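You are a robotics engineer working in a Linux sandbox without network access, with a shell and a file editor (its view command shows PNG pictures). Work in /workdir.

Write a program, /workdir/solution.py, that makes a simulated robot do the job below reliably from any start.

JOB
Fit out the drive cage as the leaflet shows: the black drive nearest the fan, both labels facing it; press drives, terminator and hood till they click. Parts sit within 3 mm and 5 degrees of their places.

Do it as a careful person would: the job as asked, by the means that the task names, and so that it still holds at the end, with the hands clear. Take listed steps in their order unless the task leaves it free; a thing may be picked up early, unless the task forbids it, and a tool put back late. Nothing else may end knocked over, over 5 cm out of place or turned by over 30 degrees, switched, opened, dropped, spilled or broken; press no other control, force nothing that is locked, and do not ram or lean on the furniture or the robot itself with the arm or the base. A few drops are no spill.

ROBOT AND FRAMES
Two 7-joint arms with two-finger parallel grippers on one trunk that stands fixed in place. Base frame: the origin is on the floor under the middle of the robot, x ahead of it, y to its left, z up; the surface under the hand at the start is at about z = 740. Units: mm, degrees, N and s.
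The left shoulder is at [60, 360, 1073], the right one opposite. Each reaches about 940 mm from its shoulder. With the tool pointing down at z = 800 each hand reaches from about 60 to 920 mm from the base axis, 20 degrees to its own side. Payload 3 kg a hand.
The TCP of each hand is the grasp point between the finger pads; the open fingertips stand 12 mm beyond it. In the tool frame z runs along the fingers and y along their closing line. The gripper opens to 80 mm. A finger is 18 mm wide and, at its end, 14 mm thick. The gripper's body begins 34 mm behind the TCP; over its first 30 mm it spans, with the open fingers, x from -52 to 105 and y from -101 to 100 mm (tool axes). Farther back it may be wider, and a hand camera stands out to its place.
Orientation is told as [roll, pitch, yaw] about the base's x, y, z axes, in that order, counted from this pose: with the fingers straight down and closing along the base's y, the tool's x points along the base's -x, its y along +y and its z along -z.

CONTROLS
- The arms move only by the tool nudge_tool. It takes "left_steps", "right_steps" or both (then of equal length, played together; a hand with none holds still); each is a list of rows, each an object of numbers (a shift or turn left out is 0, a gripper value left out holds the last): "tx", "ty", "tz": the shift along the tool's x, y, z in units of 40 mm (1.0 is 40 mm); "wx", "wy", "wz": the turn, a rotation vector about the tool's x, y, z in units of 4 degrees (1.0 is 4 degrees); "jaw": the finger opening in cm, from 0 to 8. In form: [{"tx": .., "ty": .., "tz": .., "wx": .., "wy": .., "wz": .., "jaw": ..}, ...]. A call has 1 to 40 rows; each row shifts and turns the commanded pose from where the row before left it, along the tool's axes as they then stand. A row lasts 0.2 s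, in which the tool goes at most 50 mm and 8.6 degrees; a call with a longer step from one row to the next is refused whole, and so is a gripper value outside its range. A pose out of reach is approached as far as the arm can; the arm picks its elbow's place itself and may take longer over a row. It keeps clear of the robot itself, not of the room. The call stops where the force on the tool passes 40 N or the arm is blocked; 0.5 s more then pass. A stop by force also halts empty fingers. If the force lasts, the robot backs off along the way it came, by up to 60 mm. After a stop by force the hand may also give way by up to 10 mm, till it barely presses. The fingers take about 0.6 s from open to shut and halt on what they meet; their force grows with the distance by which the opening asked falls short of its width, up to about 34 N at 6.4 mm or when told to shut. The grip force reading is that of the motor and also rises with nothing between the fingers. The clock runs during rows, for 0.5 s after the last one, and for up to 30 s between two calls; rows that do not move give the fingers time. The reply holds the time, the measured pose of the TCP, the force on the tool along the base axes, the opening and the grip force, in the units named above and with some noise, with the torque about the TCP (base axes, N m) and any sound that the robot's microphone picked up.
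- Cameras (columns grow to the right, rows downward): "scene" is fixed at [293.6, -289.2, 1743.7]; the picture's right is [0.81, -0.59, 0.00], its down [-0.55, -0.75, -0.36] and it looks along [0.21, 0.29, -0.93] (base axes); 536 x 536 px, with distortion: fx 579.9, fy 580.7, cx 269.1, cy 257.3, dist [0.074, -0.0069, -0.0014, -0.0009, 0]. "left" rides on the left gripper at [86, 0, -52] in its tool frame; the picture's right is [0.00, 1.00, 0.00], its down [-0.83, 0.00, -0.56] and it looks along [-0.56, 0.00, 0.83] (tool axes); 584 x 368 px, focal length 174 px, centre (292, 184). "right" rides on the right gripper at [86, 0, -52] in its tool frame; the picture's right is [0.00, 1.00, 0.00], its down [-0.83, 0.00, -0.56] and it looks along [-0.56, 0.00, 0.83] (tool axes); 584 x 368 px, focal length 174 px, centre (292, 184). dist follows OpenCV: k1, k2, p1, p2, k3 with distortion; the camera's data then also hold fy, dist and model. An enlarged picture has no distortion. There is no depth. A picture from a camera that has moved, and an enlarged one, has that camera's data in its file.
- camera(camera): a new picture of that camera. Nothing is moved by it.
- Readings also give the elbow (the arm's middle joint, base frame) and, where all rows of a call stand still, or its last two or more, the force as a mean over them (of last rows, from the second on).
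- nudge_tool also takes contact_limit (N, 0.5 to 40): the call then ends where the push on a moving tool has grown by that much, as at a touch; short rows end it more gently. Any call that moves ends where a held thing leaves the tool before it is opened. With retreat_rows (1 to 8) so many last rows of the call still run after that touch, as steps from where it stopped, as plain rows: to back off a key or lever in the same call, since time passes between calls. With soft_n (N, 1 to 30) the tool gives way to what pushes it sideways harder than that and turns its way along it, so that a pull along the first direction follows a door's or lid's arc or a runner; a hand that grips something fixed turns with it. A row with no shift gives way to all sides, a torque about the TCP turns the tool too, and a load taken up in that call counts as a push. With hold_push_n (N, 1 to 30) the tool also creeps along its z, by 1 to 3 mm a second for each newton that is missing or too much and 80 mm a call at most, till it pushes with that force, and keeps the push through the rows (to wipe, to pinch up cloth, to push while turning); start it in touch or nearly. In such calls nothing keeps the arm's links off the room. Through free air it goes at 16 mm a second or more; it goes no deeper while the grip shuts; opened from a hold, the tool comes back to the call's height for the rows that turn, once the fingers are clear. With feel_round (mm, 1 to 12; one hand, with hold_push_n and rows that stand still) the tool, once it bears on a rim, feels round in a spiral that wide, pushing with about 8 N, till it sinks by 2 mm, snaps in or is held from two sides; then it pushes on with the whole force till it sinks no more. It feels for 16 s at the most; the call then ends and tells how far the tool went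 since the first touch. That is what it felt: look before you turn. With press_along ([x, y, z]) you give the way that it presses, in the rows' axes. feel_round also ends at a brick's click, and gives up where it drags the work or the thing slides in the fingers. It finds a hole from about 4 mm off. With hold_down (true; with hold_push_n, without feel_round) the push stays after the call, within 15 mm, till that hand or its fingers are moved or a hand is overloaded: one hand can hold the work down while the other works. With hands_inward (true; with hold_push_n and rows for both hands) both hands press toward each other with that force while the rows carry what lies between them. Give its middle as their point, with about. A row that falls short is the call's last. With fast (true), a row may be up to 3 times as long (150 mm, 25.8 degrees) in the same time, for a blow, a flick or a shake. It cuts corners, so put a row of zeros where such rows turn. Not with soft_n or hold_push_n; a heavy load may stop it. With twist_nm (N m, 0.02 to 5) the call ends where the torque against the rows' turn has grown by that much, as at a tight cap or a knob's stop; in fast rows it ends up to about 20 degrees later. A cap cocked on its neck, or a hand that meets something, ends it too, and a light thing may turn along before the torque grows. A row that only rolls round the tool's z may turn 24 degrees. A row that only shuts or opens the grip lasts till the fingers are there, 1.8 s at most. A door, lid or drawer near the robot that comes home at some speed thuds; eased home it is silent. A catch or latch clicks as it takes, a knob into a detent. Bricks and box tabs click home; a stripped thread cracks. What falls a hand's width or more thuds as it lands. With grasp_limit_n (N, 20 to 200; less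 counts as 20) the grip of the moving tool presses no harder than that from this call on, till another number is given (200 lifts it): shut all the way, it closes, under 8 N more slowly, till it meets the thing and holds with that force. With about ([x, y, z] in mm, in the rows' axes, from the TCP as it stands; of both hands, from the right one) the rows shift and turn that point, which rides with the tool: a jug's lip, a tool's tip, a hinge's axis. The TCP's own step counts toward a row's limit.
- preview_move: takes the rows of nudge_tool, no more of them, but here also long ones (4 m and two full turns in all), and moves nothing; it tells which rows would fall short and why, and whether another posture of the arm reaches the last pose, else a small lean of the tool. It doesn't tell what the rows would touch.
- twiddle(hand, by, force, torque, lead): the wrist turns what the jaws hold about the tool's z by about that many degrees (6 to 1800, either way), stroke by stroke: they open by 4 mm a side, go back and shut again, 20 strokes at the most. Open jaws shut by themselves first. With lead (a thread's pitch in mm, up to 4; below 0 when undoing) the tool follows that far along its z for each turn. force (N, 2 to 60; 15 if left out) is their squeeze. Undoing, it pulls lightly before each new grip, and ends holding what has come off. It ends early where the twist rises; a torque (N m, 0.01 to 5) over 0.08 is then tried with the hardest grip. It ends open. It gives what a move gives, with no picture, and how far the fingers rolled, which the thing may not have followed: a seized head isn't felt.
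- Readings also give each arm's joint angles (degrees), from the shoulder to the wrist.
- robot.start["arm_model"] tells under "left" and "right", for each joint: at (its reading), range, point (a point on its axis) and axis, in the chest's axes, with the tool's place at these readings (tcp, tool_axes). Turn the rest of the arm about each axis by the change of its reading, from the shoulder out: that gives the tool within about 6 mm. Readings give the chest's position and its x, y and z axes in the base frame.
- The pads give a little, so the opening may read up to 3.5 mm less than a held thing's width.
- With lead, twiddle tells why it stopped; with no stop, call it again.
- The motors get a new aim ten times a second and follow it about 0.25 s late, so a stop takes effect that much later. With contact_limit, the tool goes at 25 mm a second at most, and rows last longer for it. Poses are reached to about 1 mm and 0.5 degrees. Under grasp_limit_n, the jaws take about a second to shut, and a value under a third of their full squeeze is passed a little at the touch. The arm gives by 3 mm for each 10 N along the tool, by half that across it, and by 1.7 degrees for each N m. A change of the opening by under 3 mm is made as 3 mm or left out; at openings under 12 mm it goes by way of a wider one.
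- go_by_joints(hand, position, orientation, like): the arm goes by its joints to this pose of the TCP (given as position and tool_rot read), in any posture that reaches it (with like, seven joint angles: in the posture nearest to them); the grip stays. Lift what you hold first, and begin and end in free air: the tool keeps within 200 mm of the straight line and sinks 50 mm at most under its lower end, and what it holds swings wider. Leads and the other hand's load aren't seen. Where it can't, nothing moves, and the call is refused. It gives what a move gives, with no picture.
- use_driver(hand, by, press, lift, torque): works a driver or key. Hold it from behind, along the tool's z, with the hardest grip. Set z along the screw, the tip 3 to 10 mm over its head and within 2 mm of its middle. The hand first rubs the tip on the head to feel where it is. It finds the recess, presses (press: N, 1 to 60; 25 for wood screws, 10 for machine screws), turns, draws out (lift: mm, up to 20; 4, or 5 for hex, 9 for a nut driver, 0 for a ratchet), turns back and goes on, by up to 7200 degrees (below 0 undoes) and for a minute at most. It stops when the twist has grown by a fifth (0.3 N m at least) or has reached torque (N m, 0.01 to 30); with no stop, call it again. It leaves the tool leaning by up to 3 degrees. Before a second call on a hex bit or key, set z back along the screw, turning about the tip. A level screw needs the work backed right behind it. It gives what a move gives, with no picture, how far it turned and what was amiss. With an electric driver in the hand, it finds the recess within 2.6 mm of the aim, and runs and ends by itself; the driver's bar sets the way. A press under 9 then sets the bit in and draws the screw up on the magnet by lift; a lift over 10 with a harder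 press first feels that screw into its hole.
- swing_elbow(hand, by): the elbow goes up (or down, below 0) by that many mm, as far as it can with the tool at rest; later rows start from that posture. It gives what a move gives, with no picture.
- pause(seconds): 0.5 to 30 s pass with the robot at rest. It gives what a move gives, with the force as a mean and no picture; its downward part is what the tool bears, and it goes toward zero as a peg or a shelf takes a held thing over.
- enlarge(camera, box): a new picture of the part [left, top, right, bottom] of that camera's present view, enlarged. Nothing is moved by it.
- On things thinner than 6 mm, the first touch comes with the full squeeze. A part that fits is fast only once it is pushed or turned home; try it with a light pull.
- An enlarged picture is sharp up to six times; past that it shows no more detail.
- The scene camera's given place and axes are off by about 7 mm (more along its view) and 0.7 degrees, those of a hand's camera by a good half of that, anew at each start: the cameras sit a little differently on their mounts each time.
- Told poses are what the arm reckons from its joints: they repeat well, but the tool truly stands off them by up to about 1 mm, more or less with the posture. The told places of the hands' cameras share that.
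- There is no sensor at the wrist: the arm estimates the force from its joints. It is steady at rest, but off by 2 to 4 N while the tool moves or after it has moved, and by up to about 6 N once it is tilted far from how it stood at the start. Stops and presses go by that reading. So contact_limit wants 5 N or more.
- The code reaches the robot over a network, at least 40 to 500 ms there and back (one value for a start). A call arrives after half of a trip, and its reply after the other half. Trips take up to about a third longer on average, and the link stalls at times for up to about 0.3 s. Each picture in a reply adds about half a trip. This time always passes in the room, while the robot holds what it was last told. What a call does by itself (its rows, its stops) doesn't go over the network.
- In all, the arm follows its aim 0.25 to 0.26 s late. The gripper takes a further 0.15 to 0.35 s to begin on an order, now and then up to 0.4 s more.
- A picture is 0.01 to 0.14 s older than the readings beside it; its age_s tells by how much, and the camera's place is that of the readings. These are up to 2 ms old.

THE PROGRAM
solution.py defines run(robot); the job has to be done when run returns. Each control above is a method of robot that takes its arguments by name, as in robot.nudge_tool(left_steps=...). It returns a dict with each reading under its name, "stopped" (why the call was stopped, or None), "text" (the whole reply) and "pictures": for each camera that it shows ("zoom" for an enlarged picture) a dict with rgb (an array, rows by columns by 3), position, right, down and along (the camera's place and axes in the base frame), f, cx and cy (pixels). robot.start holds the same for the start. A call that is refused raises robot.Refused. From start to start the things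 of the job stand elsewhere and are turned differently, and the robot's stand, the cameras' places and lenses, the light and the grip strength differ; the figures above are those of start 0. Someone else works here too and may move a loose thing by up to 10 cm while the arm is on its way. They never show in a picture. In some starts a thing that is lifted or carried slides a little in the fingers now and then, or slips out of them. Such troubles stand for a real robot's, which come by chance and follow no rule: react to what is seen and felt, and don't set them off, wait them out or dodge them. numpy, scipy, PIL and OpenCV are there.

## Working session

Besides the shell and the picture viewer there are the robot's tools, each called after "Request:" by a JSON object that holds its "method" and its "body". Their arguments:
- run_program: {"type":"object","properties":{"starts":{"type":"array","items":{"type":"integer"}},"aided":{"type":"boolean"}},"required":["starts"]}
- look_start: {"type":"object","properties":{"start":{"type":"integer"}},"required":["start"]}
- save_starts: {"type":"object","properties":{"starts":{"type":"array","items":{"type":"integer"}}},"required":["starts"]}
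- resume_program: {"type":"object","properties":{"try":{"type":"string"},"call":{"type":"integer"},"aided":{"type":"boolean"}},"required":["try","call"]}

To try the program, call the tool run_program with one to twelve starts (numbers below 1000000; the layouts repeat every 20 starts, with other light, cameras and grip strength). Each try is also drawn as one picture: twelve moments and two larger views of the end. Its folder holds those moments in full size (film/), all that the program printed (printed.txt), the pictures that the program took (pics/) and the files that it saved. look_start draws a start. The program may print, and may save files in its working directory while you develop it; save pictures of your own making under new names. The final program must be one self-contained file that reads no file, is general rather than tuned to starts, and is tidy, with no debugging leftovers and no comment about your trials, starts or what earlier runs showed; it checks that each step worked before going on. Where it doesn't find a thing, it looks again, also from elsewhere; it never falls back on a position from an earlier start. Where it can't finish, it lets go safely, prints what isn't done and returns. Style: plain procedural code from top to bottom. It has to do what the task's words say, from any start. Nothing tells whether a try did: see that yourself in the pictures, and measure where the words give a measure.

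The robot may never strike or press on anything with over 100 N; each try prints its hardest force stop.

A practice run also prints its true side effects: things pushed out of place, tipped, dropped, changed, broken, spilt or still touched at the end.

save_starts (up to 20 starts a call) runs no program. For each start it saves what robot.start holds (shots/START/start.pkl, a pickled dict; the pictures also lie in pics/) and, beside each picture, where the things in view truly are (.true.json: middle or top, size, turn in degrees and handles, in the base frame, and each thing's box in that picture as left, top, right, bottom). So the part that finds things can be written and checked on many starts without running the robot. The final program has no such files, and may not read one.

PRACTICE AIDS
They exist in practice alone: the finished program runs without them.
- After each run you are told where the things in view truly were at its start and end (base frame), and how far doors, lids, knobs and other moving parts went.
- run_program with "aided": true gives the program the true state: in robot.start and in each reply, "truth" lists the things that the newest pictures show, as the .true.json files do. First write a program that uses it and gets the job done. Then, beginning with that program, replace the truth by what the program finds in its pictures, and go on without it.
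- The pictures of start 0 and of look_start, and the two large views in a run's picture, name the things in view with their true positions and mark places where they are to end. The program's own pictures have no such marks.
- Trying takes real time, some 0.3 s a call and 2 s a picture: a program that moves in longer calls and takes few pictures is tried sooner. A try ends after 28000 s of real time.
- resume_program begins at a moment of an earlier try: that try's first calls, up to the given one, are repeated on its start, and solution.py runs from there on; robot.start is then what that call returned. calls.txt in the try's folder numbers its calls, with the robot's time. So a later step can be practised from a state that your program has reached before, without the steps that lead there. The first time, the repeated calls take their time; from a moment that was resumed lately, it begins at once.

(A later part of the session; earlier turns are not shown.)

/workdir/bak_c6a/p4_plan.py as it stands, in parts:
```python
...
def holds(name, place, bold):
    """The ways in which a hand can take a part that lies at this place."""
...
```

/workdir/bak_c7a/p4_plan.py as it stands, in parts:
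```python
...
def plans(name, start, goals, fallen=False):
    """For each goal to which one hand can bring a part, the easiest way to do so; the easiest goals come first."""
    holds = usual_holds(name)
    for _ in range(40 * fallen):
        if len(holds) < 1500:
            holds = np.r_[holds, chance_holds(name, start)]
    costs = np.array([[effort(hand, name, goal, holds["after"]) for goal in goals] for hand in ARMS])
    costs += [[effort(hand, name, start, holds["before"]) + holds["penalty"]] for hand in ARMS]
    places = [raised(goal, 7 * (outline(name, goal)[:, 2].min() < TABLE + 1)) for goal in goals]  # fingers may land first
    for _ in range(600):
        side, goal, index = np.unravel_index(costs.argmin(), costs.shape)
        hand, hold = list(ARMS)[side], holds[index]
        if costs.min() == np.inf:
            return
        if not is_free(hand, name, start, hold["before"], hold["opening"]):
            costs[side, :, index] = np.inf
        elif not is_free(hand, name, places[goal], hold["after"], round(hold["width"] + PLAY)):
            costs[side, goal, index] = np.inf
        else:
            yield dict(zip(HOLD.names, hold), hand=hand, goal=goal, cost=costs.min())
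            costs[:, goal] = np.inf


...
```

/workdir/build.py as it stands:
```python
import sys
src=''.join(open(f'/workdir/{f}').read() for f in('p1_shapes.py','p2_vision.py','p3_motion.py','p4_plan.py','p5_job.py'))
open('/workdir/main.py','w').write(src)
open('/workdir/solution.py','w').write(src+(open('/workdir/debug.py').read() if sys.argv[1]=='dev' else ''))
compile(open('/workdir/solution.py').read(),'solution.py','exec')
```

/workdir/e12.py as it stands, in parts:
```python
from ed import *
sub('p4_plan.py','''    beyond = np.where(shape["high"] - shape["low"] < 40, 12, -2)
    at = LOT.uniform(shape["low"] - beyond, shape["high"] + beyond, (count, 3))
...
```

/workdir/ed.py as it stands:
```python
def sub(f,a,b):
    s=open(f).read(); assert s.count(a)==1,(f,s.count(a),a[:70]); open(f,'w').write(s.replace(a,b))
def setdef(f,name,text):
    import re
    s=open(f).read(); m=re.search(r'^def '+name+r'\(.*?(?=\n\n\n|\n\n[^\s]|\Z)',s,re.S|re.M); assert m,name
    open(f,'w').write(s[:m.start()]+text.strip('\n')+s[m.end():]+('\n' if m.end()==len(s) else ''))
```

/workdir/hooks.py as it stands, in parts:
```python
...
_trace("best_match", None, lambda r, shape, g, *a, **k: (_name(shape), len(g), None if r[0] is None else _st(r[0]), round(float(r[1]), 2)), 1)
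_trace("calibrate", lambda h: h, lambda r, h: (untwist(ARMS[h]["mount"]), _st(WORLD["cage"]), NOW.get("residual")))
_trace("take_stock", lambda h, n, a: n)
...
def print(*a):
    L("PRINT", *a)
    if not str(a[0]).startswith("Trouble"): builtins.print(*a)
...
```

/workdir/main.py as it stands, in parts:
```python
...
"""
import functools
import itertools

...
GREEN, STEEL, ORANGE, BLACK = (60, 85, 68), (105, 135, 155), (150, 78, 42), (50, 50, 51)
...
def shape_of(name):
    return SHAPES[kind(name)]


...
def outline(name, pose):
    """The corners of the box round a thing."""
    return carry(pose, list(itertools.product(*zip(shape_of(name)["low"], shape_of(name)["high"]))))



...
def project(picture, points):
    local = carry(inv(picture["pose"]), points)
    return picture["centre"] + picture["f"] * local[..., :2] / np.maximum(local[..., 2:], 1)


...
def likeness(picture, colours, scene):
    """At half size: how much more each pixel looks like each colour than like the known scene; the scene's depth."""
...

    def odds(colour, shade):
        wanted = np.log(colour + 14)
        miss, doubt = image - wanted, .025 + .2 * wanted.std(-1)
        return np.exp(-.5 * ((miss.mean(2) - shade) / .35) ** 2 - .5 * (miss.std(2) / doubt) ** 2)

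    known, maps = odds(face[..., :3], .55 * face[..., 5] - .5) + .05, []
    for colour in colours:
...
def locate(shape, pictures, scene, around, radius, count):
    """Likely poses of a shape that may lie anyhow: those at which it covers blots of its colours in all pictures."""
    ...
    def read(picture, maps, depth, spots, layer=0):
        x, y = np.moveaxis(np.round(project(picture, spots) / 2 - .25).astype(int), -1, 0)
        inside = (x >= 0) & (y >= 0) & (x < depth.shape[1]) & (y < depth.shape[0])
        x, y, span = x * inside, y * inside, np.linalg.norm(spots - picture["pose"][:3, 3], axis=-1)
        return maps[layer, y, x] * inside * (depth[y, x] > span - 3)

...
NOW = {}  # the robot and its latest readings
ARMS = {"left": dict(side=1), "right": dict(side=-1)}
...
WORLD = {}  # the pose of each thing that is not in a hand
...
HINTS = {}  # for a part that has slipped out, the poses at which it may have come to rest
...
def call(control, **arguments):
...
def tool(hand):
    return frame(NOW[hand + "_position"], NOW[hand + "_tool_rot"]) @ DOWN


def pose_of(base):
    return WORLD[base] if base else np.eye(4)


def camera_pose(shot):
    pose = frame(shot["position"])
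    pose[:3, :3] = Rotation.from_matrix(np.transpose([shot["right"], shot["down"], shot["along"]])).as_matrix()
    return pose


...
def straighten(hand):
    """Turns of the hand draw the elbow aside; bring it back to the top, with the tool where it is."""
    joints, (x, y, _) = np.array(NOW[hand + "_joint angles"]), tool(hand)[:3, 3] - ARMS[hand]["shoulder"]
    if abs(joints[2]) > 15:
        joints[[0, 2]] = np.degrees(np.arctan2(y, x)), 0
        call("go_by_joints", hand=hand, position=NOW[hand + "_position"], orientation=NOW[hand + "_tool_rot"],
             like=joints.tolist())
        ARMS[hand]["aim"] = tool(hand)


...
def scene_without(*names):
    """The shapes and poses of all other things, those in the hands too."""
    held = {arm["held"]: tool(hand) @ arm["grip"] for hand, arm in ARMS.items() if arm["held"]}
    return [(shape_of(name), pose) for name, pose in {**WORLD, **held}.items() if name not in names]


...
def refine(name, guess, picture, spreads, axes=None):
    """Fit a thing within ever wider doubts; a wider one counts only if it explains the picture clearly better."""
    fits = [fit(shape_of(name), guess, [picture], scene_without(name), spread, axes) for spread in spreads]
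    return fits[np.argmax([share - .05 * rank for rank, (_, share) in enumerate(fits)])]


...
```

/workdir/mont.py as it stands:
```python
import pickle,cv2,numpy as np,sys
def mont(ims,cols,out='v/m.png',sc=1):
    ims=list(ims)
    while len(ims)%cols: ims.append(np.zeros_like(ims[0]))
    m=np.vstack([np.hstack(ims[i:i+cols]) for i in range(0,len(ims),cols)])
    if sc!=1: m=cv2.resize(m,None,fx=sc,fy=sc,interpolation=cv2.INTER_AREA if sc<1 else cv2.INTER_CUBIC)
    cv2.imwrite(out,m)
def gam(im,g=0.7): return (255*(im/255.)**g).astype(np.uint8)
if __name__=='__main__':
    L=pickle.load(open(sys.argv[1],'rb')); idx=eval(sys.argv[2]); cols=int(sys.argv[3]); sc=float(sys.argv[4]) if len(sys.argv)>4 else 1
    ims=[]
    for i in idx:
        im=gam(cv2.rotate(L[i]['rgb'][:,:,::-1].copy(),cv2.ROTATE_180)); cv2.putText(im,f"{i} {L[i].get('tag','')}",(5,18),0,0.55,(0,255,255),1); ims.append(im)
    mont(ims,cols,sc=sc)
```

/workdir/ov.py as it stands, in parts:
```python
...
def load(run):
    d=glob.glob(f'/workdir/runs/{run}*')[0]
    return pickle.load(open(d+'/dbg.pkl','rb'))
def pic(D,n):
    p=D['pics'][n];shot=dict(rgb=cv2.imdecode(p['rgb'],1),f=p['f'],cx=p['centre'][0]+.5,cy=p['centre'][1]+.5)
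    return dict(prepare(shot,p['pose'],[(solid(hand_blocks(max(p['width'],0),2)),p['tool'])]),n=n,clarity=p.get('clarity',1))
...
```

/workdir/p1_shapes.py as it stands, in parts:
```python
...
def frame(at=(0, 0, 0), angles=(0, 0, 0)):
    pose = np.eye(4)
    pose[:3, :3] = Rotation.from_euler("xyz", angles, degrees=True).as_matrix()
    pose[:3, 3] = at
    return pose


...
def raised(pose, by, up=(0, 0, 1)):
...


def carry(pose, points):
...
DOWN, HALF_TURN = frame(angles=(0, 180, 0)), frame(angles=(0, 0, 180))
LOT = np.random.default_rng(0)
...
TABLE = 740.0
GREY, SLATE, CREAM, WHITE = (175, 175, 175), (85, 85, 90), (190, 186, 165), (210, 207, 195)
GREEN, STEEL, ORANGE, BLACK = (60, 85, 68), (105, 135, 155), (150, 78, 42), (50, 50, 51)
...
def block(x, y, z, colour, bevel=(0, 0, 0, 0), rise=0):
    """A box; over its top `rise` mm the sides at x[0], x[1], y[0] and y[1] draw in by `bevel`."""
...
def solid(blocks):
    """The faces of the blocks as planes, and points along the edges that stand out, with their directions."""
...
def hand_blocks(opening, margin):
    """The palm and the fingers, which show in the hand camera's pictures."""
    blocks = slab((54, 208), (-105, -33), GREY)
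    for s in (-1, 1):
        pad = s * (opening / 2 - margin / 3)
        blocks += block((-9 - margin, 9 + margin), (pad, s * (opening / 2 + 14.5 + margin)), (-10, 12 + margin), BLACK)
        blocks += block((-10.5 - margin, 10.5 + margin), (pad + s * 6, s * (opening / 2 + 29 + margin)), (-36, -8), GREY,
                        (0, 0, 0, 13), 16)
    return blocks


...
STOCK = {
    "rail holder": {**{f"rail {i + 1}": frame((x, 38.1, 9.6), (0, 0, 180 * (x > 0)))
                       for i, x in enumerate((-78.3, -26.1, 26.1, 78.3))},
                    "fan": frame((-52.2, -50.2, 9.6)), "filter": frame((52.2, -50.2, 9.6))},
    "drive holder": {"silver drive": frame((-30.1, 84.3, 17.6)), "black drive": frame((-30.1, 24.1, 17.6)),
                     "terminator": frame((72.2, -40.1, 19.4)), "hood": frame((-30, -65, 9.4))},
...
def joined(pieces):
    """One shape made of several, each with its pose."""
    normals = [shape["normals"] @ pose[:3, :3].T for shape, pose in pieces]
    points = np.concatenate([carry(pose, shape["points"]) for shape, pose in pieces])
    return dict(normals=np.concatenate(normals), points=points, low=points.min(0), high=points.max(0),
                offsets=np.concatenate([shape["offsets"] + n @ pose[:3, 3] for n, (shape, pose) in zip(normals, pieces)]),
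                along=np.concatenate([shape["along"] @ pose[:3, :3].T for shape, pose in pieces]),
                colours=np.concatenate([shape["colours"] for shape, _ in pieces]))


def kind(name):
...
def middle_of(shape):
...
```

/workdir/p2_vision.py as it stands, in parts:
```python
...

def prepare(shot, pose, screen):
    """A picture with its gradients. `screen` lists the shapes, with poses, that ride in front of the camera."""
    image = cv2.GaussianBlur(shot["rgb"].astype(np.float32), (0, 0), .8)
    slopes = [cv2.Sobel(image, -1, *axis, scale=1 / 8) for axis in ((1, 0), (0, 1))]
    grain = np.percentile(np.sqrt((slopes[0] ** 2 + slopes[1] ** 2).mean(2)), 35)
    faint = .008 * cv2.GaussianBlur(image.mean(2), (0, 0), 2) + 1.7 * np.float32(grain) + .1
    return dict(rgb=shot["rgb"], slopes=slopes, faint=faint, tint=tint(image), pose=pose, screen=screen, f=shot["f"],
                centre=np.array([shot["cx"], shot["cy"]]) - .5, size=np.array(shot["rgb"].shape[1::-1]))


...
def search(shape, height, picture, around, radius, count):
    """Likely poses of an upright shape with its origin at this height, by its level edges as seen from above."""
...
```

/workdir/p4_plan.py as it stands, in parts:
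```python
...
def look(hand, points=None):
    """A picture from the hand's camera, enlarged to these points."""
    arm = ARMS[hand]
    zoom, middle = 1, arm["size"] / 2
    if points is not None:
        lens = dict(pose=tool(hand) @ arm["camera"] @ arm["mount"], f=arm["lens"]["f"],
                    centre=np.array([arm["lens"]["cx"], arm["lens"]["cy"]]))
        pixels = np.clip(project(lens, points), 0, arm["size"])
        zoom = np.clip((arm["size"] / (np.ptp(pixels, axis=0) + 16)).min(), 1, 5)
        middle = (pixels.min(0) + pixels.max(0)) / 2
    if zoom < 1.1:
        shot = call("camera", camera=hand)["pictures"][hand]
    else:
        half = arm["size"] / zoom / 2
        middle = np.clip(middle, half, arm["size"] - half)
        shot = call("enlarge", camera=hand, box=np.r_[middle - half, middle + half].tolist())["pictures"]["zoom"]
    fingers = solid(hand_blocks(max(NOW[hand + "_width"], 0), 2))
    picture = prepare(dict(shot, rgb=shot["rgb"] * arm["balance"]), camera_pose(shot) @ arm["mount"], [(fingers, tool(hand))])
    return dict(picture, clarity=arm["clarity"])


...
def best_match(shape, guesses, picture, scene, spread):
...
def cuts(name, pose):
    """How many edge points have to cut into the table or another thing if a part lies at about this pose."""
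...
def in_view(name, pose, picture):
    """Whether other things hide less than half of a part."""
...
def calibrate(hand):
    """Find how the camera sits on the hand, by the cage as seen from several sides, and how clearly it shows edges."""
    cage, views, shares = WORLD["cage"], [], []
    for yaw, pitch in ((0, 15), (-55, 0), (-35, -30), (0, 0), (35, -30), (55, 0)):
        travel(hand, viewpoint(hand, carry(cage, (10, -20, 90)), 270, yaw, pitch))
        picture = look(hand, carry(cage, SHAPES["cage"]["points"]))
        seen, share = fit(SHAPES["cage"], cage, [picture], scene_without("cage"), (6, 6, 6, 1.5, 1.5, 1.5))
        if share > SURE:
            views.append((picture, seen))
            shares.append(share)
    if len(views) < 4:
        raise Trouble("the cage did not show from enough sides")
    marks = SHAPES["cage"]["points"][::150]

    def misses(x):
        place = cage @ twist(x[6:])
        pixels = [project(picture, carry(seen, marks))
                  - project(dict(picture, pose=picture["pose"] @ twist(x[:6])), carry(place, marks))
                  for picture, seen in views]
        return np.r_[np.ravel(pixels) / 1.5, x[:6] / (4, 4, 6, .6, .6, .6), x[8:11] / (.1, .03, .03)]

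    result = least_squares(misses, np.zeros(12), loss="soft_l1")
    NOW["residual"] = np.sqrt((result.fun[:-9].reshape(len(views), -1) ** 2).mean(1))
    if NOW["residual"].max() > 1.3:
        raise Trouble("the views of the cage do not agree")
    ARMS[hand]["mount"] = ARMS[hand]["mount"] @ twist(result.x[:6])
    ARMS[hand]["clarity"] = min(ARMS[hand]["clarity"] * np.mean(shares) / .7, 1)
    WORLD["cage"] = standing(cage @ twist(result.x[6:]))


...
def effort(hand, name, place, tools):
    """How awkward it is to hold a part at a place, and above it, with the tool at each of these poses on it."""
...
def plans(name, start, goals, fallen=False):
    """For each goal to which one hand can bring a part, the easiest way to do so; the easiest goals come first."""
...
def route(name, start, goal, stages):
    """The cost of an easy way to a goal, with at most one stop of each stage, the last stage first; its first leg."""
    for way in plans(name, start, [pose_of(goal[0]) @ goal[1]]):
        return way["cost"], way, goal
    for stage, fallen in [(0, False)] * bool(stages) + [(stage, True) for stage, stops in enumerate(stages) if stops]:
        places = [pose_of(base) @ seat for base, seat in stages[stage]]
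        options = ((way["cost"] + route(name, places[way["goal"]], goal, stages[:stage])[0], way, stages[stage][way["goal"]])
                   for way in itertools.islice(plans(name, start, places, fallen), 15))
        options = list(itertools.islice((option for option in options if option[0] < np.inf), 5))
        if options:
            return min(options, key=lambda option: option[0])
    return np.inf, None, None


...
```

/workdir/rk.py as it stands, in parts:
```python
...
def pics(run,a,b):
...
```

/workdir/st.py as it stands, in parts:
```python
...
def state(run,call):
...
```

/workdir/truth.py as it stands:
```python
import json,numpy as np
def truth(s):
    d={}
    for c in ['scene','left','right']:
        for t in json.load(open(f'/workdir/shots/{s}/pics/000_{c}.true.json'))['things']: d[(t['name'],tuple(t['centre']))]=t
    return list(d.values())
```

```bash
cd /workdir && cat > x_a.py <<'E'
from rk import *
state('033_start113',69)
P=pics('033_start113',69,88);print(len(P))
n=[k for k in HINTS][-1];print(n,HINTS[n][0][:3,3])
T=[t for t in ov.load('033_start113')['pics'][P[-1]['n']]['truth'] if t['name']=='guide rail'] if 'n' in P[-1] else None
print(T)
ims=[]
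for p in P[:6]:
    m,d=likeness(p,np.array([ORANGE]),scene_without(n))
    rgb=np.clip(p['rgb'],0,255).astype(np.uint8)
    mm=cv2.resize(np.clip((m[0]+.4)*255,0,255).astype(np.uint8),rgb.shape[1::-1])
    ims.append(np.vstack([rgb[...,::-1],np.dstack([mm]*3)]))
    px=project(p,np.array([[594,210,766.]]))[0].astype(int);print(px, p['rgb'][min(max(px[1],0),367),min(max(px[0],0),583)], np.median(p['rgb'],(0,1)))
cv2.imwrite('v/m.png',np.hstack(ims[:3]))
E
OMP_NUM_THREADS=1 python3 x_a.py; cat ov.py | head -20; cat tp4.py | head -40
```

```text
6
rail 1 [582.2  17.8 740. ]
[{'name': 'guide rail', 'centre': [594.0, 210.0, 764.0], 'size': [8.0, 33.0, 146.0], 'yaw': -100.0, 'tilt': 79, 'foot_top_z': [747.0, 782.0]}, {'name': 'guide rail', 'centre': [577.0, 366.0, 823.0], 'size': [8.0, 33.0, 146.0], 'yaw': 78.0, 'tilt': 0, 'foot_top_z': [750.0, 896.0]}, {'name': 'guide rail', 'centre': [566.0, 315.0, 823.0], 'size': [8.0, 33.0, 146.0], 'yaw': -102.0, 'tilt': 0, 'foot_top_z': [750.0, 896.0]}, {'name': 'guide rail', 'centre': [555.0, 263.0, 823.0], 'size': [8.0, 33.0, 146.0], 'yaw': -102.0, 'tilt': 0, 'foot_top_z': [750.0, 896.0]}]
[360 270] [240 186 144] [157. 153. 147.]
[444 145] [253 194 150] [169. 170. 162.]
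[243 310] [253 217 174] [159. 156. 156.]
[318 211] [209 109  59] [175. 181. 178.]
[472 279] [253 243 226] [145. 143. 141.]
[376 247] [252 186 145] [158. 156. 148.]
"""ov.py run fit-indices cols [scale]: overlay of logged fits"""
import pickle,sys,glob
from main import *
from mont import mont,gam
def load(run):
    d=glob.glob(f'/workdir/runs/{run}*')[0]
    return pickle.load(open(d+'/dbg.pkl','rb'))
def pic(D,n):
    p=D['pics'][n];shot=dict(rgb=cv2.imdecode(p['rgb'],1),f=p['f'],cx=p['centre'][0]+.5,cy=p['centre'][1]+.5)
    return dict(prepare(shot,p['pose'],[(solid(hand_blocks(max(p['width'],0),2)),p['tool'])]),n=n,clarity=p.get('clarity',1))
def scene(F): return [(SHAPES[n],p) for n,p in F['scene']]
def draw(pic,items,sc=1.5,text=''):
    im=cv2.resize(gam(pic['rgb'][:,:,::-1].copy()),None,fx=sc,fy=sc,interpolation=cv2.INTER_CUBIC)
    for shape,pose,scn in items:
        pts,px,n,step,w=edges_in(pic,shape,pose,scn)
        if not len(px): continue
        pl,st=matches(pic,px,n,step,5);ok=(st*np.exp(-.5*(pl/1.2)**2)).max(1)
        for p,o,ww in zip(px,ok,w):
            q=((p+.5)*sc-.5)
            cv2.circle(im,(int(q[0]*16),int(q[1]*16)),int(5+12*ww),(0,255,0) if o>.4 else (255,0,255),-1,cv2.LINE_AA,4)
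from main import *
from truth import truth
import pickle,time
class R: pass
def setup(s):
    r=R();r.start=pickle.load(open(f'/workdir/shots/{s}/start.pkl','rb'));wake(r)
    T={}
    for t in truth(s): T[t['name']]=t
    P=lambda t,z:frame((*t['centre'][:2],z),(0,0,t['yaw']))
    WORLD['cage']=P(T['drive cage'],TABLE)@frame((-25,32,0))
    WORLD['drive holder']=P(T['drive holder'],TABLE)
    WORLD['rail holder']=P(T['rail holder'],TABLE) if 'rail holder' in T else {3:frame((670,290,740),(0,0,-90)),8:frame((601,198,740),(0,0,-99)),12:frame((677,189,740),(0,0,-92))}[s]
    for h,st in STOCK.items():
        for n,p in st.items(): WORLD[n]=WORLD[h]@p;BASE[n]=h
    WORLD['hood']=P(T['cage hood'],749.5)
    if 'fan cassette' in T: WORLD['fan']=P(T['fan cassette'],749.6)
    NOW['wall']=WORLD['drive holder'][1,3]-340;NOW["back"]=max((WORLD["drive holder"][0,3]+WORLD["rail holder"][0,3])/2+200,outline("cage",WORLD["cage"])[:,0].max()+40)
def seats_for():
    rails=[f'rail {i}' for i in(1,2,3,4)]
    costs=np.array([[cost_of(n,WORLD[n],WORLD['cage']@s) for s in RAIL_SEATS] for n in rails])
    return {rails[i]:RAIL_SEATS[j] for i,j in zip(*linear_sum_assignment((costs+1)**2))}|SEATS
if __name__=='__main__':
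  import sys
  for s in eval(sys.argv[1]):
    setup(s);out=f'{s:2d} ';t0=time.time()
    for n,seat in seats_for().items():
        g=WORLD['cage']@seat
        if n=='hood': g=min((g,g@frame(angles=(0,0,180))),key=lambda g:cost_of(n,WORLD[n],g))
        w=next(plans(n,WORLD[n],[g]),None)
        if w is None:
            c,w,st=route(n,WORLD[n],(None,g),[pockets(n)]);out+=f'via{st[0][0],st[1][:2,3].round().tolist()}{c:4.1f} '
        else: out+=f"{w['hand'][0]}{w['cost']:4.1f} "
        WORLD[n]=g
    print(out,round(time.time()-t0),'s',flush=True)
```

View /workdir/v/m.png

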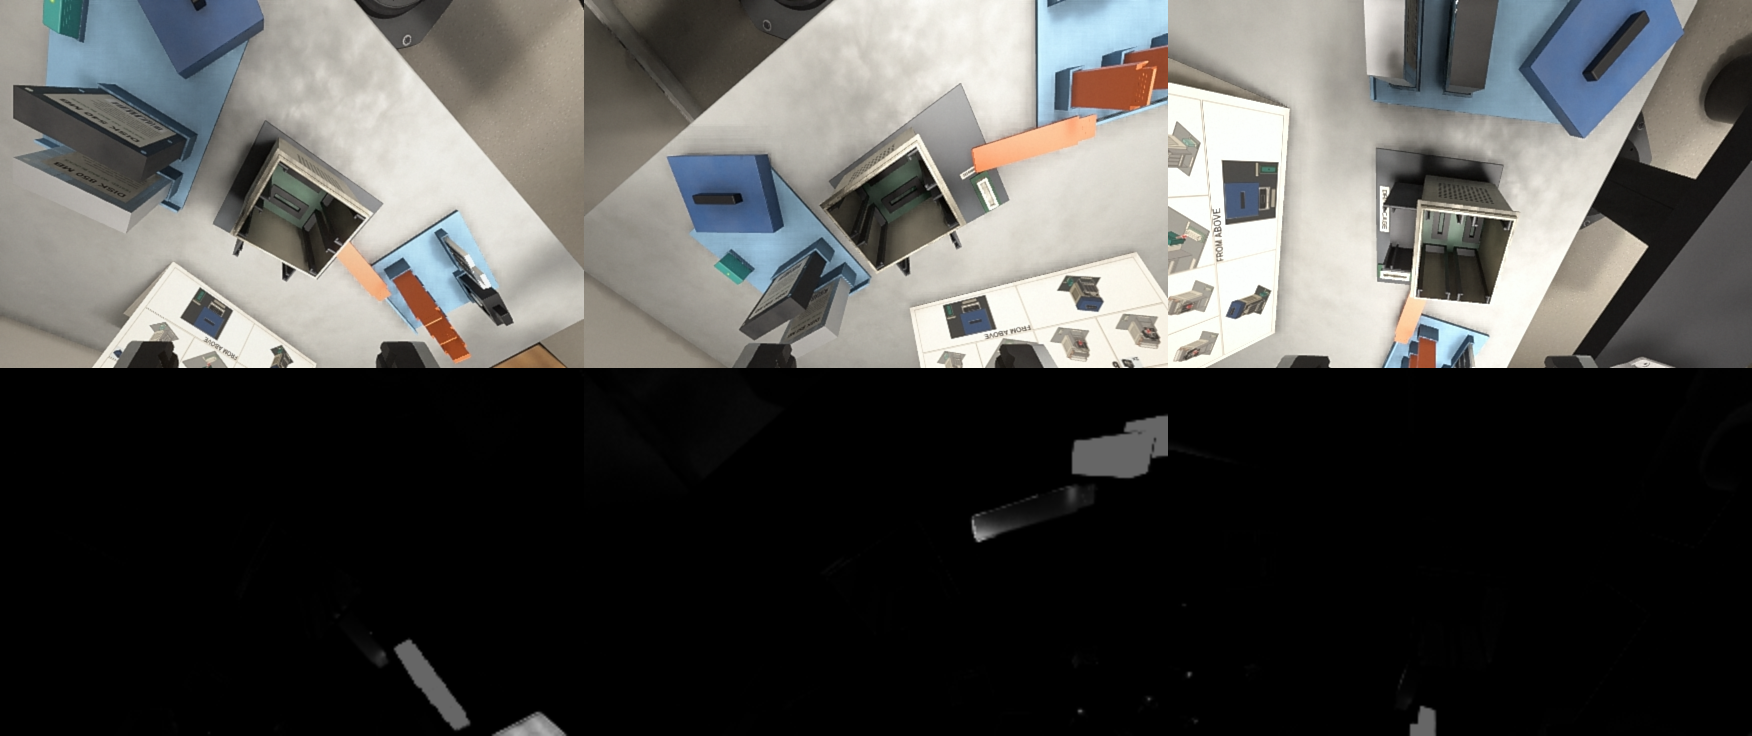

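```bash
cd /workdir && cat lost.py loc.py | head -70
```

```text
from ov import *
TN={'rail':'guide rail','fan':'fan cassette','filter':'dust filter','terminator':'terminator','hood':'cage hood','black drive':'black disk drive','silver drive':'silver disk drive'}
def cases():
    out=[]
    for d in sorted(glob.glob('/workdir/runs/019*')):
        run=d.split('/')[-1];D=load(run);dropped=[]
        for F in D['fits']:
            if F['who']!='lost': continue
            k=kind(F['name']);T={tuple(t['centre']):t for n in F['pics'][::-1] for t in D['pics'][n]['truth'] if t['name']==TN[k]}
            known=[carry(p,(0,0,73)) for n,p in F['world'].items() if kind(n)==k and n!=F['name']]+[c for kk,c in dropped if kk==k]
            ts=[t for c,t in T.items() if all(np.linalg.norm(np.subtract(c,q))>12 for q in known)] if k=='rail' else list(T.values())
            t=ts[0] if ts else None
            if t: dropped.append((k,np.array(t['centre'])))
            out.append(dict(F,run=run,t=t,P={n:D['pics'][n] for n in F['pics']}))
    return out
if __name__=='__main__':
    C=cases();pickle.dump(C,open('lost.pkl','wb'));print(len(C))
    for out,kinds in (('v/a.png',['rail','terminator']),('v/b.png',['fan','filter','hood']),('v/c.png',['black drive','silver drive'])):
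        ims=[]
        for k in kinds:
            for i,c in enumerate(C):
                if kind(c['name'])!=k: continue
                t=c['t'];P=pic(dict(pics=c['P']),c['pics'][0]);ctr=np.array(t['centre'] if t else c['pose'][:3,3])
                px=project(P,ctr[None])[0];r=P['f']*105/np.linalg.norm(ctr-P['pose'][:3,3])
                M=np.array([[-100/r,0,100+px[0]*100/r],[0,-100/r,100+px[1]*100/r]])
                im=cv2.warpAffine(gam(P['rgb'][:,:,::-1].copy()),M,(200,200),flags=cv2.INTER_CUBIC)
                cv2.putText(im,f"{i} {k[:4]} "+(f"t{t['tilt']} {t['foot_top_z'][0]-740:.0f}-{t['foot_top_z'][1]-740:.0f}" if t else '?'),(3,14),0,.45,(0,255,255),1);ims.append(im)
        mont(ims,8,out)
from main import *

def rays_through(picture, pixels):
    return unit(np.c_[(pixels - picture["centre"]) / picture["f"], np.ones(len(pixels))]) @ picture["pose"][:3, :3].T

def likeness(picture, colours, scene):
    """At half size: how much more each pixel looks like each colour than like the scene, and the scene's depth."""
    image = np.log(cv2.resize(picture["rgb"].astype(np.float32), None, None, .5, .5, cv2.INTER_AREA) + 14)
    pixels = np.argwhere(image[..., 0])[:, ::-1] * 2 + .5
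    depth, face = (np.concatenate(parts).reshape(*image.shape[:2], -1) for parts in zip(*(
        cast(scene + picture["screen"], picture["pose"][:3, 3], rays)
        for rays in np.array_split(rays_through(picture, pixels), 8))))
    bare = np.isinf(depth[..., 0])
    face[bare] = (*GREY, 0, 0, 1)
    image -= np.median(image[bare], 0) - np.log(np.add(GREY, 14))

    def odds(colour, shade, doubt):
        wanted = np.log(colour + 14)
        miss, vivid = image - wanted, wanted.std(-1)
        return np.exp(-.5 * ((miss.mean(2) - shade) / doubt) ** 2 - .5 * (miss.std(2) / (.025 + .2 * vivid)) ** 2)

    known = odds(face[..., :3], .55 * face[..., 5] - .5, .35) + .05
    maps = np.array([odds(c, -.1, .35) / (odds(c, -.1, .35) + known) - .4 for c in colours])
    twins = cv2.dilate((face[..., :3] == colours[:, None, None]).all(3).transpose(1, 2, 0).astype(np.uint8), np.ones((3, 3)))
    return np.where(np.atleast_3d(twins).transpose(2, 0, 1), np.minimum(maps, 0), maps), depth[..., 0]

@functools.cache
def skin(name):
    """Points spread over a shape's faces, with their normals and colours, and points on a frame round it."""
    shape, rng = SHAPES[name], np.random.default_rng(0)
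    middle, size = (shape["low"] + shape["high"]) / 2, shape["high"] - shape["low"]
    samples = []
    for way in np.r_[np.eye(3), -np.eye(3)]:
        targets = middle + size * rng.uniform(-.5, .5, (int(70 * size.prod() / abs(size @ way) / (size.prod() / size).sum()) + 3, 3))
        eye = middle + 3e3 * way
        depth, face = cast([(shape, np.eye(4))], eye, unit(targets - eye))
        samples.append(np.c_[eye + unit(targets - eye) * np.minimum(depth, 1e6)[:, None], face][np.isfinite(depth)])
    return np.concatenate(samples)

def locate(name, pictures, scene, spot, radius, count, N=1500, dbg=None):
    shape, rng = SHAPES[name], np.random.default_rng(0)
    middle, half = (shape["low"] + shape["high"]) / 2, (shape["high"] - shape["low"]) / 2
```

```bash
cd /workdir && python3 - <<'E'
from ed import *
sub('p2_vision.py','''    def odds(colour, shade):
        wanted = np.log(colour + 14)
        miss, doubt = image - wanted, .025 + .2 * wanted.std(-1)
        return np.exp(-.5 * ((miss.mean(2) - shade) / .35) ** 2 - .5 * (miss.std(2) / doubt) ** 2)
''','''    def odds(colour, shade):
        vivid = np.log(colour + 14).std(-1)
        misses = [image - np.log(colour + 14 + glare * vivid[..., None]) for glare in (0, 200)]
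        return np.exp(-.5 * np.min([((miss.mean(2) - shade) / .35) ** 2 + (miss.std(2) / (doubt + .025)) ** 2
                                    for miss, doubt in zip(misses, (.2 * vivid, .12 * vivid))], 0))
''')
sub('p3_motion.py','''        call("go_by_joints", hand=hand, position=NOW[hand + "_position"], orientation=NOW[hand + "_tool_rot"],
             like=joints.tolist())
''','''        with contextlib.suppress(Trouble):
            call("go_by_joints", hand=hand, position=NOW[hand + "_position"], orientation=NOW[hand + "_tool_rot"],
                 like=joints.tolist())
''')
sub('p1_shapes.py','import functools\n','import contextlib\nimport functools\n')
E
python3 build.py dev; cat > x_b.py <<'E'
from rk import *
import main, importlib.util, time
C=pickle.load(open('lost.pkl','rb'));print(len(C), C[0].keys())
spec=importlib.util.spec_from_file_location('old','/workdir/old_main.py');old=importlib.util.module_from_spec(spec);spec.loader.exec_module(old)
state('033_start113',69)
P=pics('033_start113',69,88);n='rail 1'
for M in (old,main):
  for k in (3,6):
    r=M.locate(shape_of(n),P[:k],scene_without(n),np.array([582,18,770.]),400,5);print(M.__name__,k,[outline(n,p).mean(0).round() for p in r])
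sc={}
for c in C:
    if not c['t']: continue
    n=c['name'];WORLD.clear();WORLD.update(c['world'])
    Ps=[ov.pic(dict(pics=c['P']),i) for i in c['pics']]
    out=[]
    for M in (old,main):
        r=M.locate(shape_of(n),Ps[:3],scene_without(n),np.r_[c['pose'][:2,3],770.],400,5)
        e=[np.linalg.norm(outline(n,p).mean(0)-c['t']['centre']) for p in r];out.append((int(np.argmin(e)),round(min(e))))
    print(c['run'],n,len(Ps),c['t']['tilt'],out,flush=True)
E
cat bak_c10a/p?_*.py > old_main.py; OMP_NUM_THREADS=1 timeout 570 python3 x_b.py
```

```text
78 dict_keys(['who', 'name', 'guess', 'pose', 'share', 'pics', 'scene', 'world', 'goal', 'base', 'wall', 'hand', 'run', 't', 'P'])
old 3 [array([551., 397., 927.]), array([549., 342., 954.]), array([548., 416., 912.]), array([541., 353., 948.]), array([529., 410., 925.])]
old 6 [array([560., 217., 947.]), array([553., 215., 962.]), array([565., 241., 932.]), array([555., 234., 941.]), array([558., 230., 924.])]
main 3 [array([594., 214., 763.]), array([588., 205., 776.]), array([597., 235., 759.]), array([584., 202., 792.]), array([594., 219., 778.])]
main 6 [array([592., 206., 771.]), array([597., 227., 763.]), array([588., 195., 783.]), array([589., 214., 786.])]
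019_start40 rail 2 4 90 [(2, 154), (0, 138)]
019_start40 rail 3 4 0 [(4, 8), (1, 351)]
019_start40 rail 4 4 14 [(0, 33), (0, 29)]
019_start40 silver drive 4 90 [(1, 35), (2, 29)]
019_start40 black drive 4 90 [(0, 195), (3, 532)]
019_start40 fan 4 100 [(1, 10), (0, 10)]
019_start40 filter 4 0 [(3, 184), (3, 184)]
019_start40 terminator 4 90 [(0, 968), (0, 968)]
019_start40 hood 4 4 [(0, 5), (2, 8)]
019_start41 rail 1 4 15 [(0, 5), (0, 2)]
019_start41 rail 2 4 93 [(0, 2), (0, 2)]
019_start41 rail 3 4 90 [(0, 4), (0, 2)]
019_start41 rail 4 4 90 [(2, 7), (4, 15)]
019_start41 silver drive 4 0 [(3, 218), (2, 237)]
019_start41 black drive 4 0 [(0, 4), (3, 9)]
019_start41 fan 4 90 [(2, 16), (2, 7)]
019_start41 filter 4 76 [(0, 2), (0, 6)]
019_start41 terminator 4 0 [(0, 6), (0, 4)]
019_start41 hood 4 6 [(0, 6), (0, 6)]
019_start42 rail 2 4 112 [(0, 1), (0, 4)]
019_start42 rail 3 4 4 [(4, 322), (3, 336)]
019_start42 rail 4 4 90 [(0, 8), (0, 2)]
019_start42 silver drive 4 90 [(4, 116), (3, 140)]
019_start42 black drive 4 99 [(1, 11), (1, 10)]
019_start42 fan 4 11 [(4, 355), (2, 366)]
019_start42 filter 4 90 [(1, 168), (1, 168)]
019_start42 terminator 4 0 [(0, 12), (0, 11)]
019_start42 hood 4 16 [(1, 10), (3, 6)]
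019_start43 rail 1 4 15 [(0, 4), (0, 4)]
019_start43 rail 2 4 81 [(0, 5), (0, 1)]
019_start43 rail 3 4 10 [(2, 146), (3, 149)]
019_start43 rail 4 4 0 [(2, 26), (2, 167)]
019_start43 silver drive 4 6 [(4, 230), (3, 264)]
019_start43 black drive 4 57 [(1, 9), (0, 6)]
019_start43 fan 4 90 [(0, 3), (0, 4)]
019_start43 filter 4 99 [(0, 4), (0, 11)]
019_start43 terminator 4 90 [(0, 5), (0, 6)]
019_start43 hood 4 180 [(3, 911), (1, 948)]
019_start45 rail 2 4 90 [(0, 10), (0, 11)]
019_start45 silver drive 4 90 [(3, 128), (0, 119)]
019_start45 black drive 4 104 [(0, 5), (0, 9)]
019_start45 fan 4 100 [(0, 4), (0, 3)]
019_start45 filter 4 44 [(4, 218), (1, 217)]
019_start46 rail 2 4 0 [(0, 8), (0, 5)]
019_start46 rail 3 4 0 [(4, 101), (3, 96)]
019_start46 rail 4 4 0 [(4, 26), (2, 175)]
019_start46 silver drive 4 157 [(0, 15), (0, 21)]
019_start46 black drive 4 117 [(0, 8), (3, 10)]
019_start46 fan 4 98 [(1, 9), (0, 5)]
019_start46 filter 4 15 [(0, 12), (3, 10)]
019_start46 terminator 4 0 [(0, 4), (0, 3)]
019_start46 hood 4 180 [(3, 6), (0, 3)]
019_start50 black drive 4 124 [(2, 12), (0, 12)]
019_start50 fan 4 72 [(0, 7), (0, 2)]
019_start50 filter 4 68 [(2, 216), (4, 229)]
019_start50 hood 4 180 [(0, 11), (0, 4)]
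019_start53 rail 2 4 23 [(0, 9), (1, 13)]
019_start53 rail 4 4 64 [(0, 10), (0, 10)]
019_start53 black drive 4 90 [(0, 5), (0, 4)]
019_start53 fan 4 0 [(0, 212), (2, 204)]
019_start53 filter 4 54 [(3, 221), (0, 220)]
019_start53 terminator 4 14 [(0, 7), (0, 8)]
019_start53 hood 4 84 [(3, 12), (0, 14)]
019_start54 rail 2 4 29 [(4, 30), (4, 38)]
019_start54 rail 3 4 90 [(0, 3), (0, 4)]
019_start54 rail 4 4 90 [(0, 4), (0, 10)]
019_start54 silver drive 4 79 [(0, 7), (0, 8)]
019_start54 black drive 4 36 [(2, 162), (1, 170)]
019_start54 fan 4 0 [(0, 10), (2, 10)]
019_start54 filter 4 90 [(4, 180), (3, 183)]
019_start54 terminator 4 0 [(3, 3), (1, 7)]
019_start54 hood 4 0 [(0, 5), (0, 6)]
019_start55 black drive 4 80 [(1, 5), (0, 7)]
019_start55 fan 4 158 [(3, 112), (2, 118)]
019_start55 filter 4 92 [(1, 9), (0, 2)]
019_start55 terminator 4 90 [(0, 326), (2, 329)]
019_start55 hood 4 119 [(0, 28), (3, 22)]
```

```bash
cd /workdir && python3 - <<'E'
from ed import *
sub('p4_plan.py','share - .05 * rank for rank','share - .05 * np.sqrt(rank) for rank')
E
awk 'length>120{print FILENAME":"FNR": "$0}' p?_*.py; python3 -m pyflakes main.py 2>&1 | head; python3 - <<'E'
import re,ast
s=open('/workdir/main.py').read();t=ast.parse(s)
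names=[n.name for n in t.body if isinstance(n,(ast.FunctionDef,ast.ClassDef))]+[x.id for n in t.body if isinstance(n,ast.Assign) for tg in n.targets for x in ast.walk(tg) if isinstance(x,ast.Name)]
print([n for n in names if len(re.findall(r'\b'+n+r'\b',s))<2])
for f in t.body:
    if isinstance(f,ast.FunctionDef):
        st={x.id for x in ast.walk(f) if isinstance(x,ast.Name) and isinstance(x.ctx,ast.Store)}|{a.arg for a in f.args.args}
        ld={x.id for x in ast.walk(f) if isinstance(x,ast.Name) and isinstance(x.ctx,ast.Load)}
        if st-ld-{'_'}: print(f.name,st-ld-{'_'})
E
```

```text
p1_shapes.py:200:         blocks += block((-10.5 - margin, 10.5 + margin), (pad + s * 6, s * (opening / 2 + 29 + margin)), (-36, -8), GREY,
p1_shapes.py:234:                 offsets=np.concatenate([shape["offsets"] + n @ pose[:3, 3] for n, (shape, pose) in zip(normals, pieces)]),
p2_vision.py:267:     states = np.c_[LOT.choice(cloud, 1500, p=odds / odds.sum()), Rotation.from_quat(LOT.normal(size=(1500, 4))).as_rotvec()]
p4_plan.py:26:     picture = prepare(dict(shot, rgb=shot["rgb"] * arm["balance"]), camera_pose(shot) @ arm["mount"], [(fingers, tool(hand))])
p4_plan.py:102:         pose, share = best_match(shape, search(shape, TABLE, picture, spot, 280, 6), picture, scene, (5, 5, 5, .6, .6, 2))
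p4_plan.py:199:         if any((np.abs(outline(name, pose) - outline(name, seat)) < (3, 3, 15)).all() for seat in HINTS.get(name, ())[1:]):
p4_plan.py:210:     return list(itertools.islice((pose for pose in poses if cuts(name, pose) < 4 and in_view(name, pose, picture)), count))
p4_plan.py:225:     flips = [frame(middle_of(shape), angles) @ frame(-middle_of(shape)) for angles in np.r_[[(0, 0, 0)], 180 * np.eye(3)]]
p4_plan.py:414:     costs = np.reshape([effort(hand, name, goal, holds["after"]) for hand in ARMS for goal in goals], (2, -1, len(holds)))
p4_plan.py:416:     places = [raised(goal, 7 * (outline(name, goal)[:, 2].min() < TABLE + 1)) for goal in goals]  # fingers may land first
p4_plan.py:438:     own = [(holder, seat @ frame(angles=(0, 0, yaw))) for holder, stock in STOCK.items() for other, seat in stock.items()
p4_plan.py:467:         options = ((way["cost"] + route(name, places[way["goal"]], goal, stages[:stage])[0], way, stages[stage][way["goal"]])
python3.13: No module named pyflakes
[]
```

```bash
cd /workdir && python3 - <<'E'
from ed import *
sub('p1_shapes.py','''        pad = s * (opening / 2 - margin / 3)
        blocks += block((-9 - margin, 9 + margin), (pad, s * (opening / 2 + 14.5 + margin)), (-10, 12 + margin), BLACK)
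        blocks += block((-10.5 - margin, 10.5 + margin), (pad + s * 6, s * (opening / 2 + 29 + margin)), (-36, -8), GREY,
                        (0, 0, 0, 13), 16)
''','''        pad, back = s * (opening / 2 - margin / 3), s * (opening / 2 + 14.5 + margin)
        blocks += block((-9 - margin, 9 + margin), (pad, back), (-10, 12 + margin), BLACK)
        blocks += block((-10.5 - margin, 10.5 + margin), (pad + s * 6, back + s * 14.5), (-36, -8), GREY,
                        (0, 0, 0, 13), 16)
''')
sub('p1_shapes.py','''    points = np.concatenate([carry(pose, shape["points"]) for shape, pose in pieces])
    return dict(normals=np.concatenate(normals), points=points, low=points.min(0), high=points.max(0),
                offsets=np.concatenate([shape["offsets"] + n @ pose[:3, 3] for n, (shape, pose) in zip(normals, pieces)]),
''','''    offsets = [shape["offsets"] + turned @ pose[:3, 3] for turned, (shape, pose) in zip(normals, pieces)]
    points = np.concatenate([carry(pose, shape["points"]) for shape, pose in pieces])
    return dict(normals=np.concatenate(normals), offsets=np.concatenate(offsets),
                points=points, low=points.min(0), high=points.max(0),
''')
sub('p2_vision.py','''    states = np.c_[LOT.choice(cloud, 1500, p=odds / odds.sum()), Rotation.from_quat(LOT.normal(size=(1500, 4))).as_rotvec()]
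''','''    middles = LOT.choice(cloud, 1500, p=odds / odds.sum())
    states = np.c_[middles, Rotation.from_quat(LOT.normal(size=(1500, 4))).as_rotvec()]
''')
sub('p2_vision.py','''def prepare(shot, pose, screen):
    """A picture with its gradients. `screen` lists the shapes, with poses, that ride in front of the camera."""
''','''def prepare(shot, pose, screen):
    """A picture with its gradients. `screen` lists the shapes, with poses, that ride in front of the camera."""
''')
sub('p4_plan.py','''    fingers = solid(hand_blocks(max(NOW[hand + "_width"], 0), 2))
    picture = prepare(dict(shot, rgb=shot["rgb"] * arm["balance"]), camera_pose(shot) @ arm["mount"], [(fingers, tool(hand))])
    return dict(picture, clarity=arm["clarity"])
''','''    screen = [(solid(hand_blocks(max(NOW[hand + "_width"], 0), 2)), tool(hand))]
    picture = prepare(dict(shot, rgb=shot["rgb"] * arm["balance"]), camera_pose(shot) @ arm["mount"], screen)
    return dict(picture, clarity=arm["clarity"])
''')
sub('p4_plan.py','''        pose, share = best_match(shape, search(shape, TABLE, picture, spot, 280, 6), picture, scene, (5, 5, 5, .6, .6, 2))
''','''        guesses = search(shape, TABLE, picture, spot, 280, 6)
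        pose, share = best_match(shape, guesses, picture, scene, (5, 5, 5, .6, .6, 2))
''')
sub('p4_plan.py','''        if any((np.abs(outline(name, pose) - outline(name, seat)) < (3, 3, 15)).all() for seat in HINTS.get(name, ())[1:]):
            amiss = 0
''','''        for seat in HINTS.get(name, ())[1:]:
            if (np.abs(outline(name, pose) - outline(name, seat)) < (3, 3, 15)).all():
                amiss = 0
''')
sub('p4_plan.py','''    return list(itertools.islice((pose for pose in poses if cuts(name, pose) < 4 and in_view(name, pose, picture)), count))
''','''    return first_of(count, (pose for pose in poses if cuts(name, pose) < 4 and in_view(name, pose, picture)))
''')
sub('p4_plan.py','''    flips = [frame(middle_of(shape), angles) @ frame(-middle_of(shape)) for angles in np.r_[[(0, 0, 0)], 180 * np.eye(3)]]
''','''    flips = [np.eye(4)] + [frame(middle_of(shape), angles) @ frame(-middle_of(shape)) for angles in 180 * np.eye(3)]
''')
sub('p4_plan.py','''    costs = np.reshape([effort(hand, name, goal, holds["after"]) for hand in ARMS for goal in goals], (2, -1, len(holds)))
    costs += [[effort(hand, name, start, holds["before"]) + holds["penalty"]] for hand in ARMS]
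    places = [raised(goal, 7 * (outline(name, goal)[:, 2].min() < TABLE + 1)) for goal in goals]  # fingers may land first
    for _ in range(600 if goals else 0):
''','''    costs = np.array([[effort(hand, name, goal, holds["after"]) for goal in goals] for hand in ARMS])
    costs += [[effort(hand, name, start, holds["before"]) + holds["penalty"]] for hand in ARMS]
    # On the bare table the fingers may land a little before the part does.
    places = [raised(goal, 7 * (outline(name, goal)[:, 2].min() < TABLE + 1)) for goal in goals]
    for _ in range(600):
''')
sub('p4_plan.py','''    for stage, fallen in [(0, False)] * bool(stages) + [(stage, True) for stage, stops in enumerate(stages) if stops]:
        places = [pose_of(base) @ seat for base, seat in stages[stage]]
        options = ((way["cost"] + route(name, places[way["goal"]], goal, stages[:stage])[0], way, stages[stage][way["goal"]])
                   for way in itertools.islice(plans(name, start, places, fallen), 15))
        options = list(itertools.islice((option for option in options if option[0] < np.inf), 5))
        if options:
            return min(options, key=lambda option: option[0])
''','''    for stage, stops in enumerate(stages):
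        places = [pose_of(base) @ seat for base, seat in stops]
        for fallen in ((False, True) if stage == 0 else (True,)) if stops else ():
            options = []
            for way in itertools.islice(plans(name, start, places, fallen), 15):
                cost = way["cost"] + route(name, places[way["goal"]], goal, stages[:stage])[0]
                options += [(cost, way, stops[way["goal"]])] if cost < np.inf else []
                if len(options) == 5:
                    break
            if options:
                return min(options, key=lambda option: option[0])
''')
sub('p4_plan.py','''    own = [(holder, seat @ frame(angles=(0, 0, yaw))) for holder, stock in STOCK.items() for other, seat in stock.items()
           for yaw in (0, 180) if kind(other) == kind(name)]
''','''    own = [(holder, pose) for holder, stock in STOCK.items() for other, seat in stock.items()
           for pose in (seat, seat @ HALF_TURN) if kind(other) == kind(name)]
''')
sub('p4_plan.py','''    return first_of(count, (pose for pose in poses if cuts(name, pose) < 4 and in_view(name, pose, picture)))
''','''    poses = (pose for pose in poses if cuts(name, pose) < 4 and in_view(name, pose, picture))
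    return list(itertools.islice(poses, count))
''')
sub('p4_plan.py','''    NOW["residual"] = np.sqrt((result.fun[:-9].reshape(len(views), -1) ** 2).mean(1))
    if NOW["residual"].max() > 1.3:
''','''    if np.sqrt((result.fun[:-9].reshape(len(views), -1) ** 2).mean(1)).max() > 1.3:
''')
E
sed -i 's/, NOW.get("residual")))/))/' hooks.py
awk 'length>120{print FILENAME":"FNR": "$0}' p?_*.py; python3 build.py dev; OMP_NUM_THREADS=1 timeout 550 python3 tp4.py "range(0,20)"
```

```text
 0 l 0.0 l 0.0 l 0.0 r 0.0 r 1.1 r 1.2 r 0.4 r 0.0 via('r', [52.0, -50.0]) 0.3 r 0.0  2 s
 1 l 0.0 l 1.0 l 1.6 r 2.3 r 0.5 r 0.0 l 0.0 l 0.0 r 0.0 r 0.0  1 s
 2 l 0.4 l 1.6 r 2.6 r 1.4 r 1.1 r 0.0 l 0.1 l 0.0 r 0.0 r 0.0  0 s
 3 l 0.3 l 0.0 l 0.0 l 0.8 r 1.7 r 2.8 l 1.7 l 2.8 via('r', [66.0, -50.0]) 5.2 r 0.0  1 s
 4 l 0.0 l 0.5 r 0.0 r 0.0 r 0.0 r 0.0 l 0.0 l 0.0 r 0.0 r 0.0  1 s
 5 l 2.6 l 3.7 r 4.6 r 2.7 r 1.6 r 0.0 r 3.6 r 0.4 r 1.8 r 0.0  1 s
 6 l 0.0 l 0.0 l 0.0 l 0.0 r 0.0 r 0.0 l 0.9 r 0.0 r 0.0 r 0.0  1 s
 7 l 0.0 l 0.0 l 0.0 l 0.0 r 0.0 r 0.0 l 0.0 l 0.0 r 0.0 r 0.0  1 s
 8 l 0.0 l 0.0 l 1.1 r 0.4 r 0.0 r 0.0 l 0.0 l 0.0 r 0.0 r 0.0  1 s
 9 l 0.5 l 1.0 l 0.0 l 0.0 r 0.0 r 0.0 l 0.0 l 0.0 r 0.0 r 0.0  1 s
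10 l 0.0 l 0.0 l 0.0 l 0.0 r 1.5 r 0.4 l 0.0 l 0.0 r 0.0 r 0.2  1 s
11 l 0.7 l 0.0 l 0.0 r 0.0 r 0.0 r 0.0 r 0.5 r 0.0 r 0.1 r 0.0  1 s
12 l 0.7 l 1.8 r 5.0 r 2.7 r 0.1 r 0.1 via('r', [55.0, -75.0]) 0.3 r 1.9 r 0.9 r 0.0  1 s
13 l 0.0 l 0.0 l 0.0 l 0.0 r 2.0 r 2.2 l 0.0 l 0.0 via('r', [66.0, -50.0]) 1.0 r 0.0  2 s
14 l 0.2 l 0.0 r 0.5 r 0.0 r 0.0 r 0.0 l 0.0 l 0.0 r 0.0 r 0.0  1 s
15 l 0.0 l 0.0 l 0.0 l 0.0 r 0.0 r 0.0 l 0.0 r 1.0 r 0.0 r 0.0  1 s
16 l 0.0 l 0.0 l 0.0 l 0.0 r 0.5 r 0.5 l 0.0 l 0.0 r 1.4 r 0.0  1 s
17 l 0.0 l 0.0 l 0.0 l 0.0 r 0.0 r 0.0 l 0.0 l 0.0 r 0.0 r 0.0  1 s
18 l 1.2 l 0.5 l 0.0 r 0.0 r 0.0 r 0.0 l 0.0 l 0.0 r 0.0 r 0.0  1 s
19 l 0.1 l 1.0 r 3.8 r 1.3 r 1.3 r 1.3 via('r', [55.0, -75.0]) 0.0 r 0.2 r 2.8 r 0.0  1 s
```

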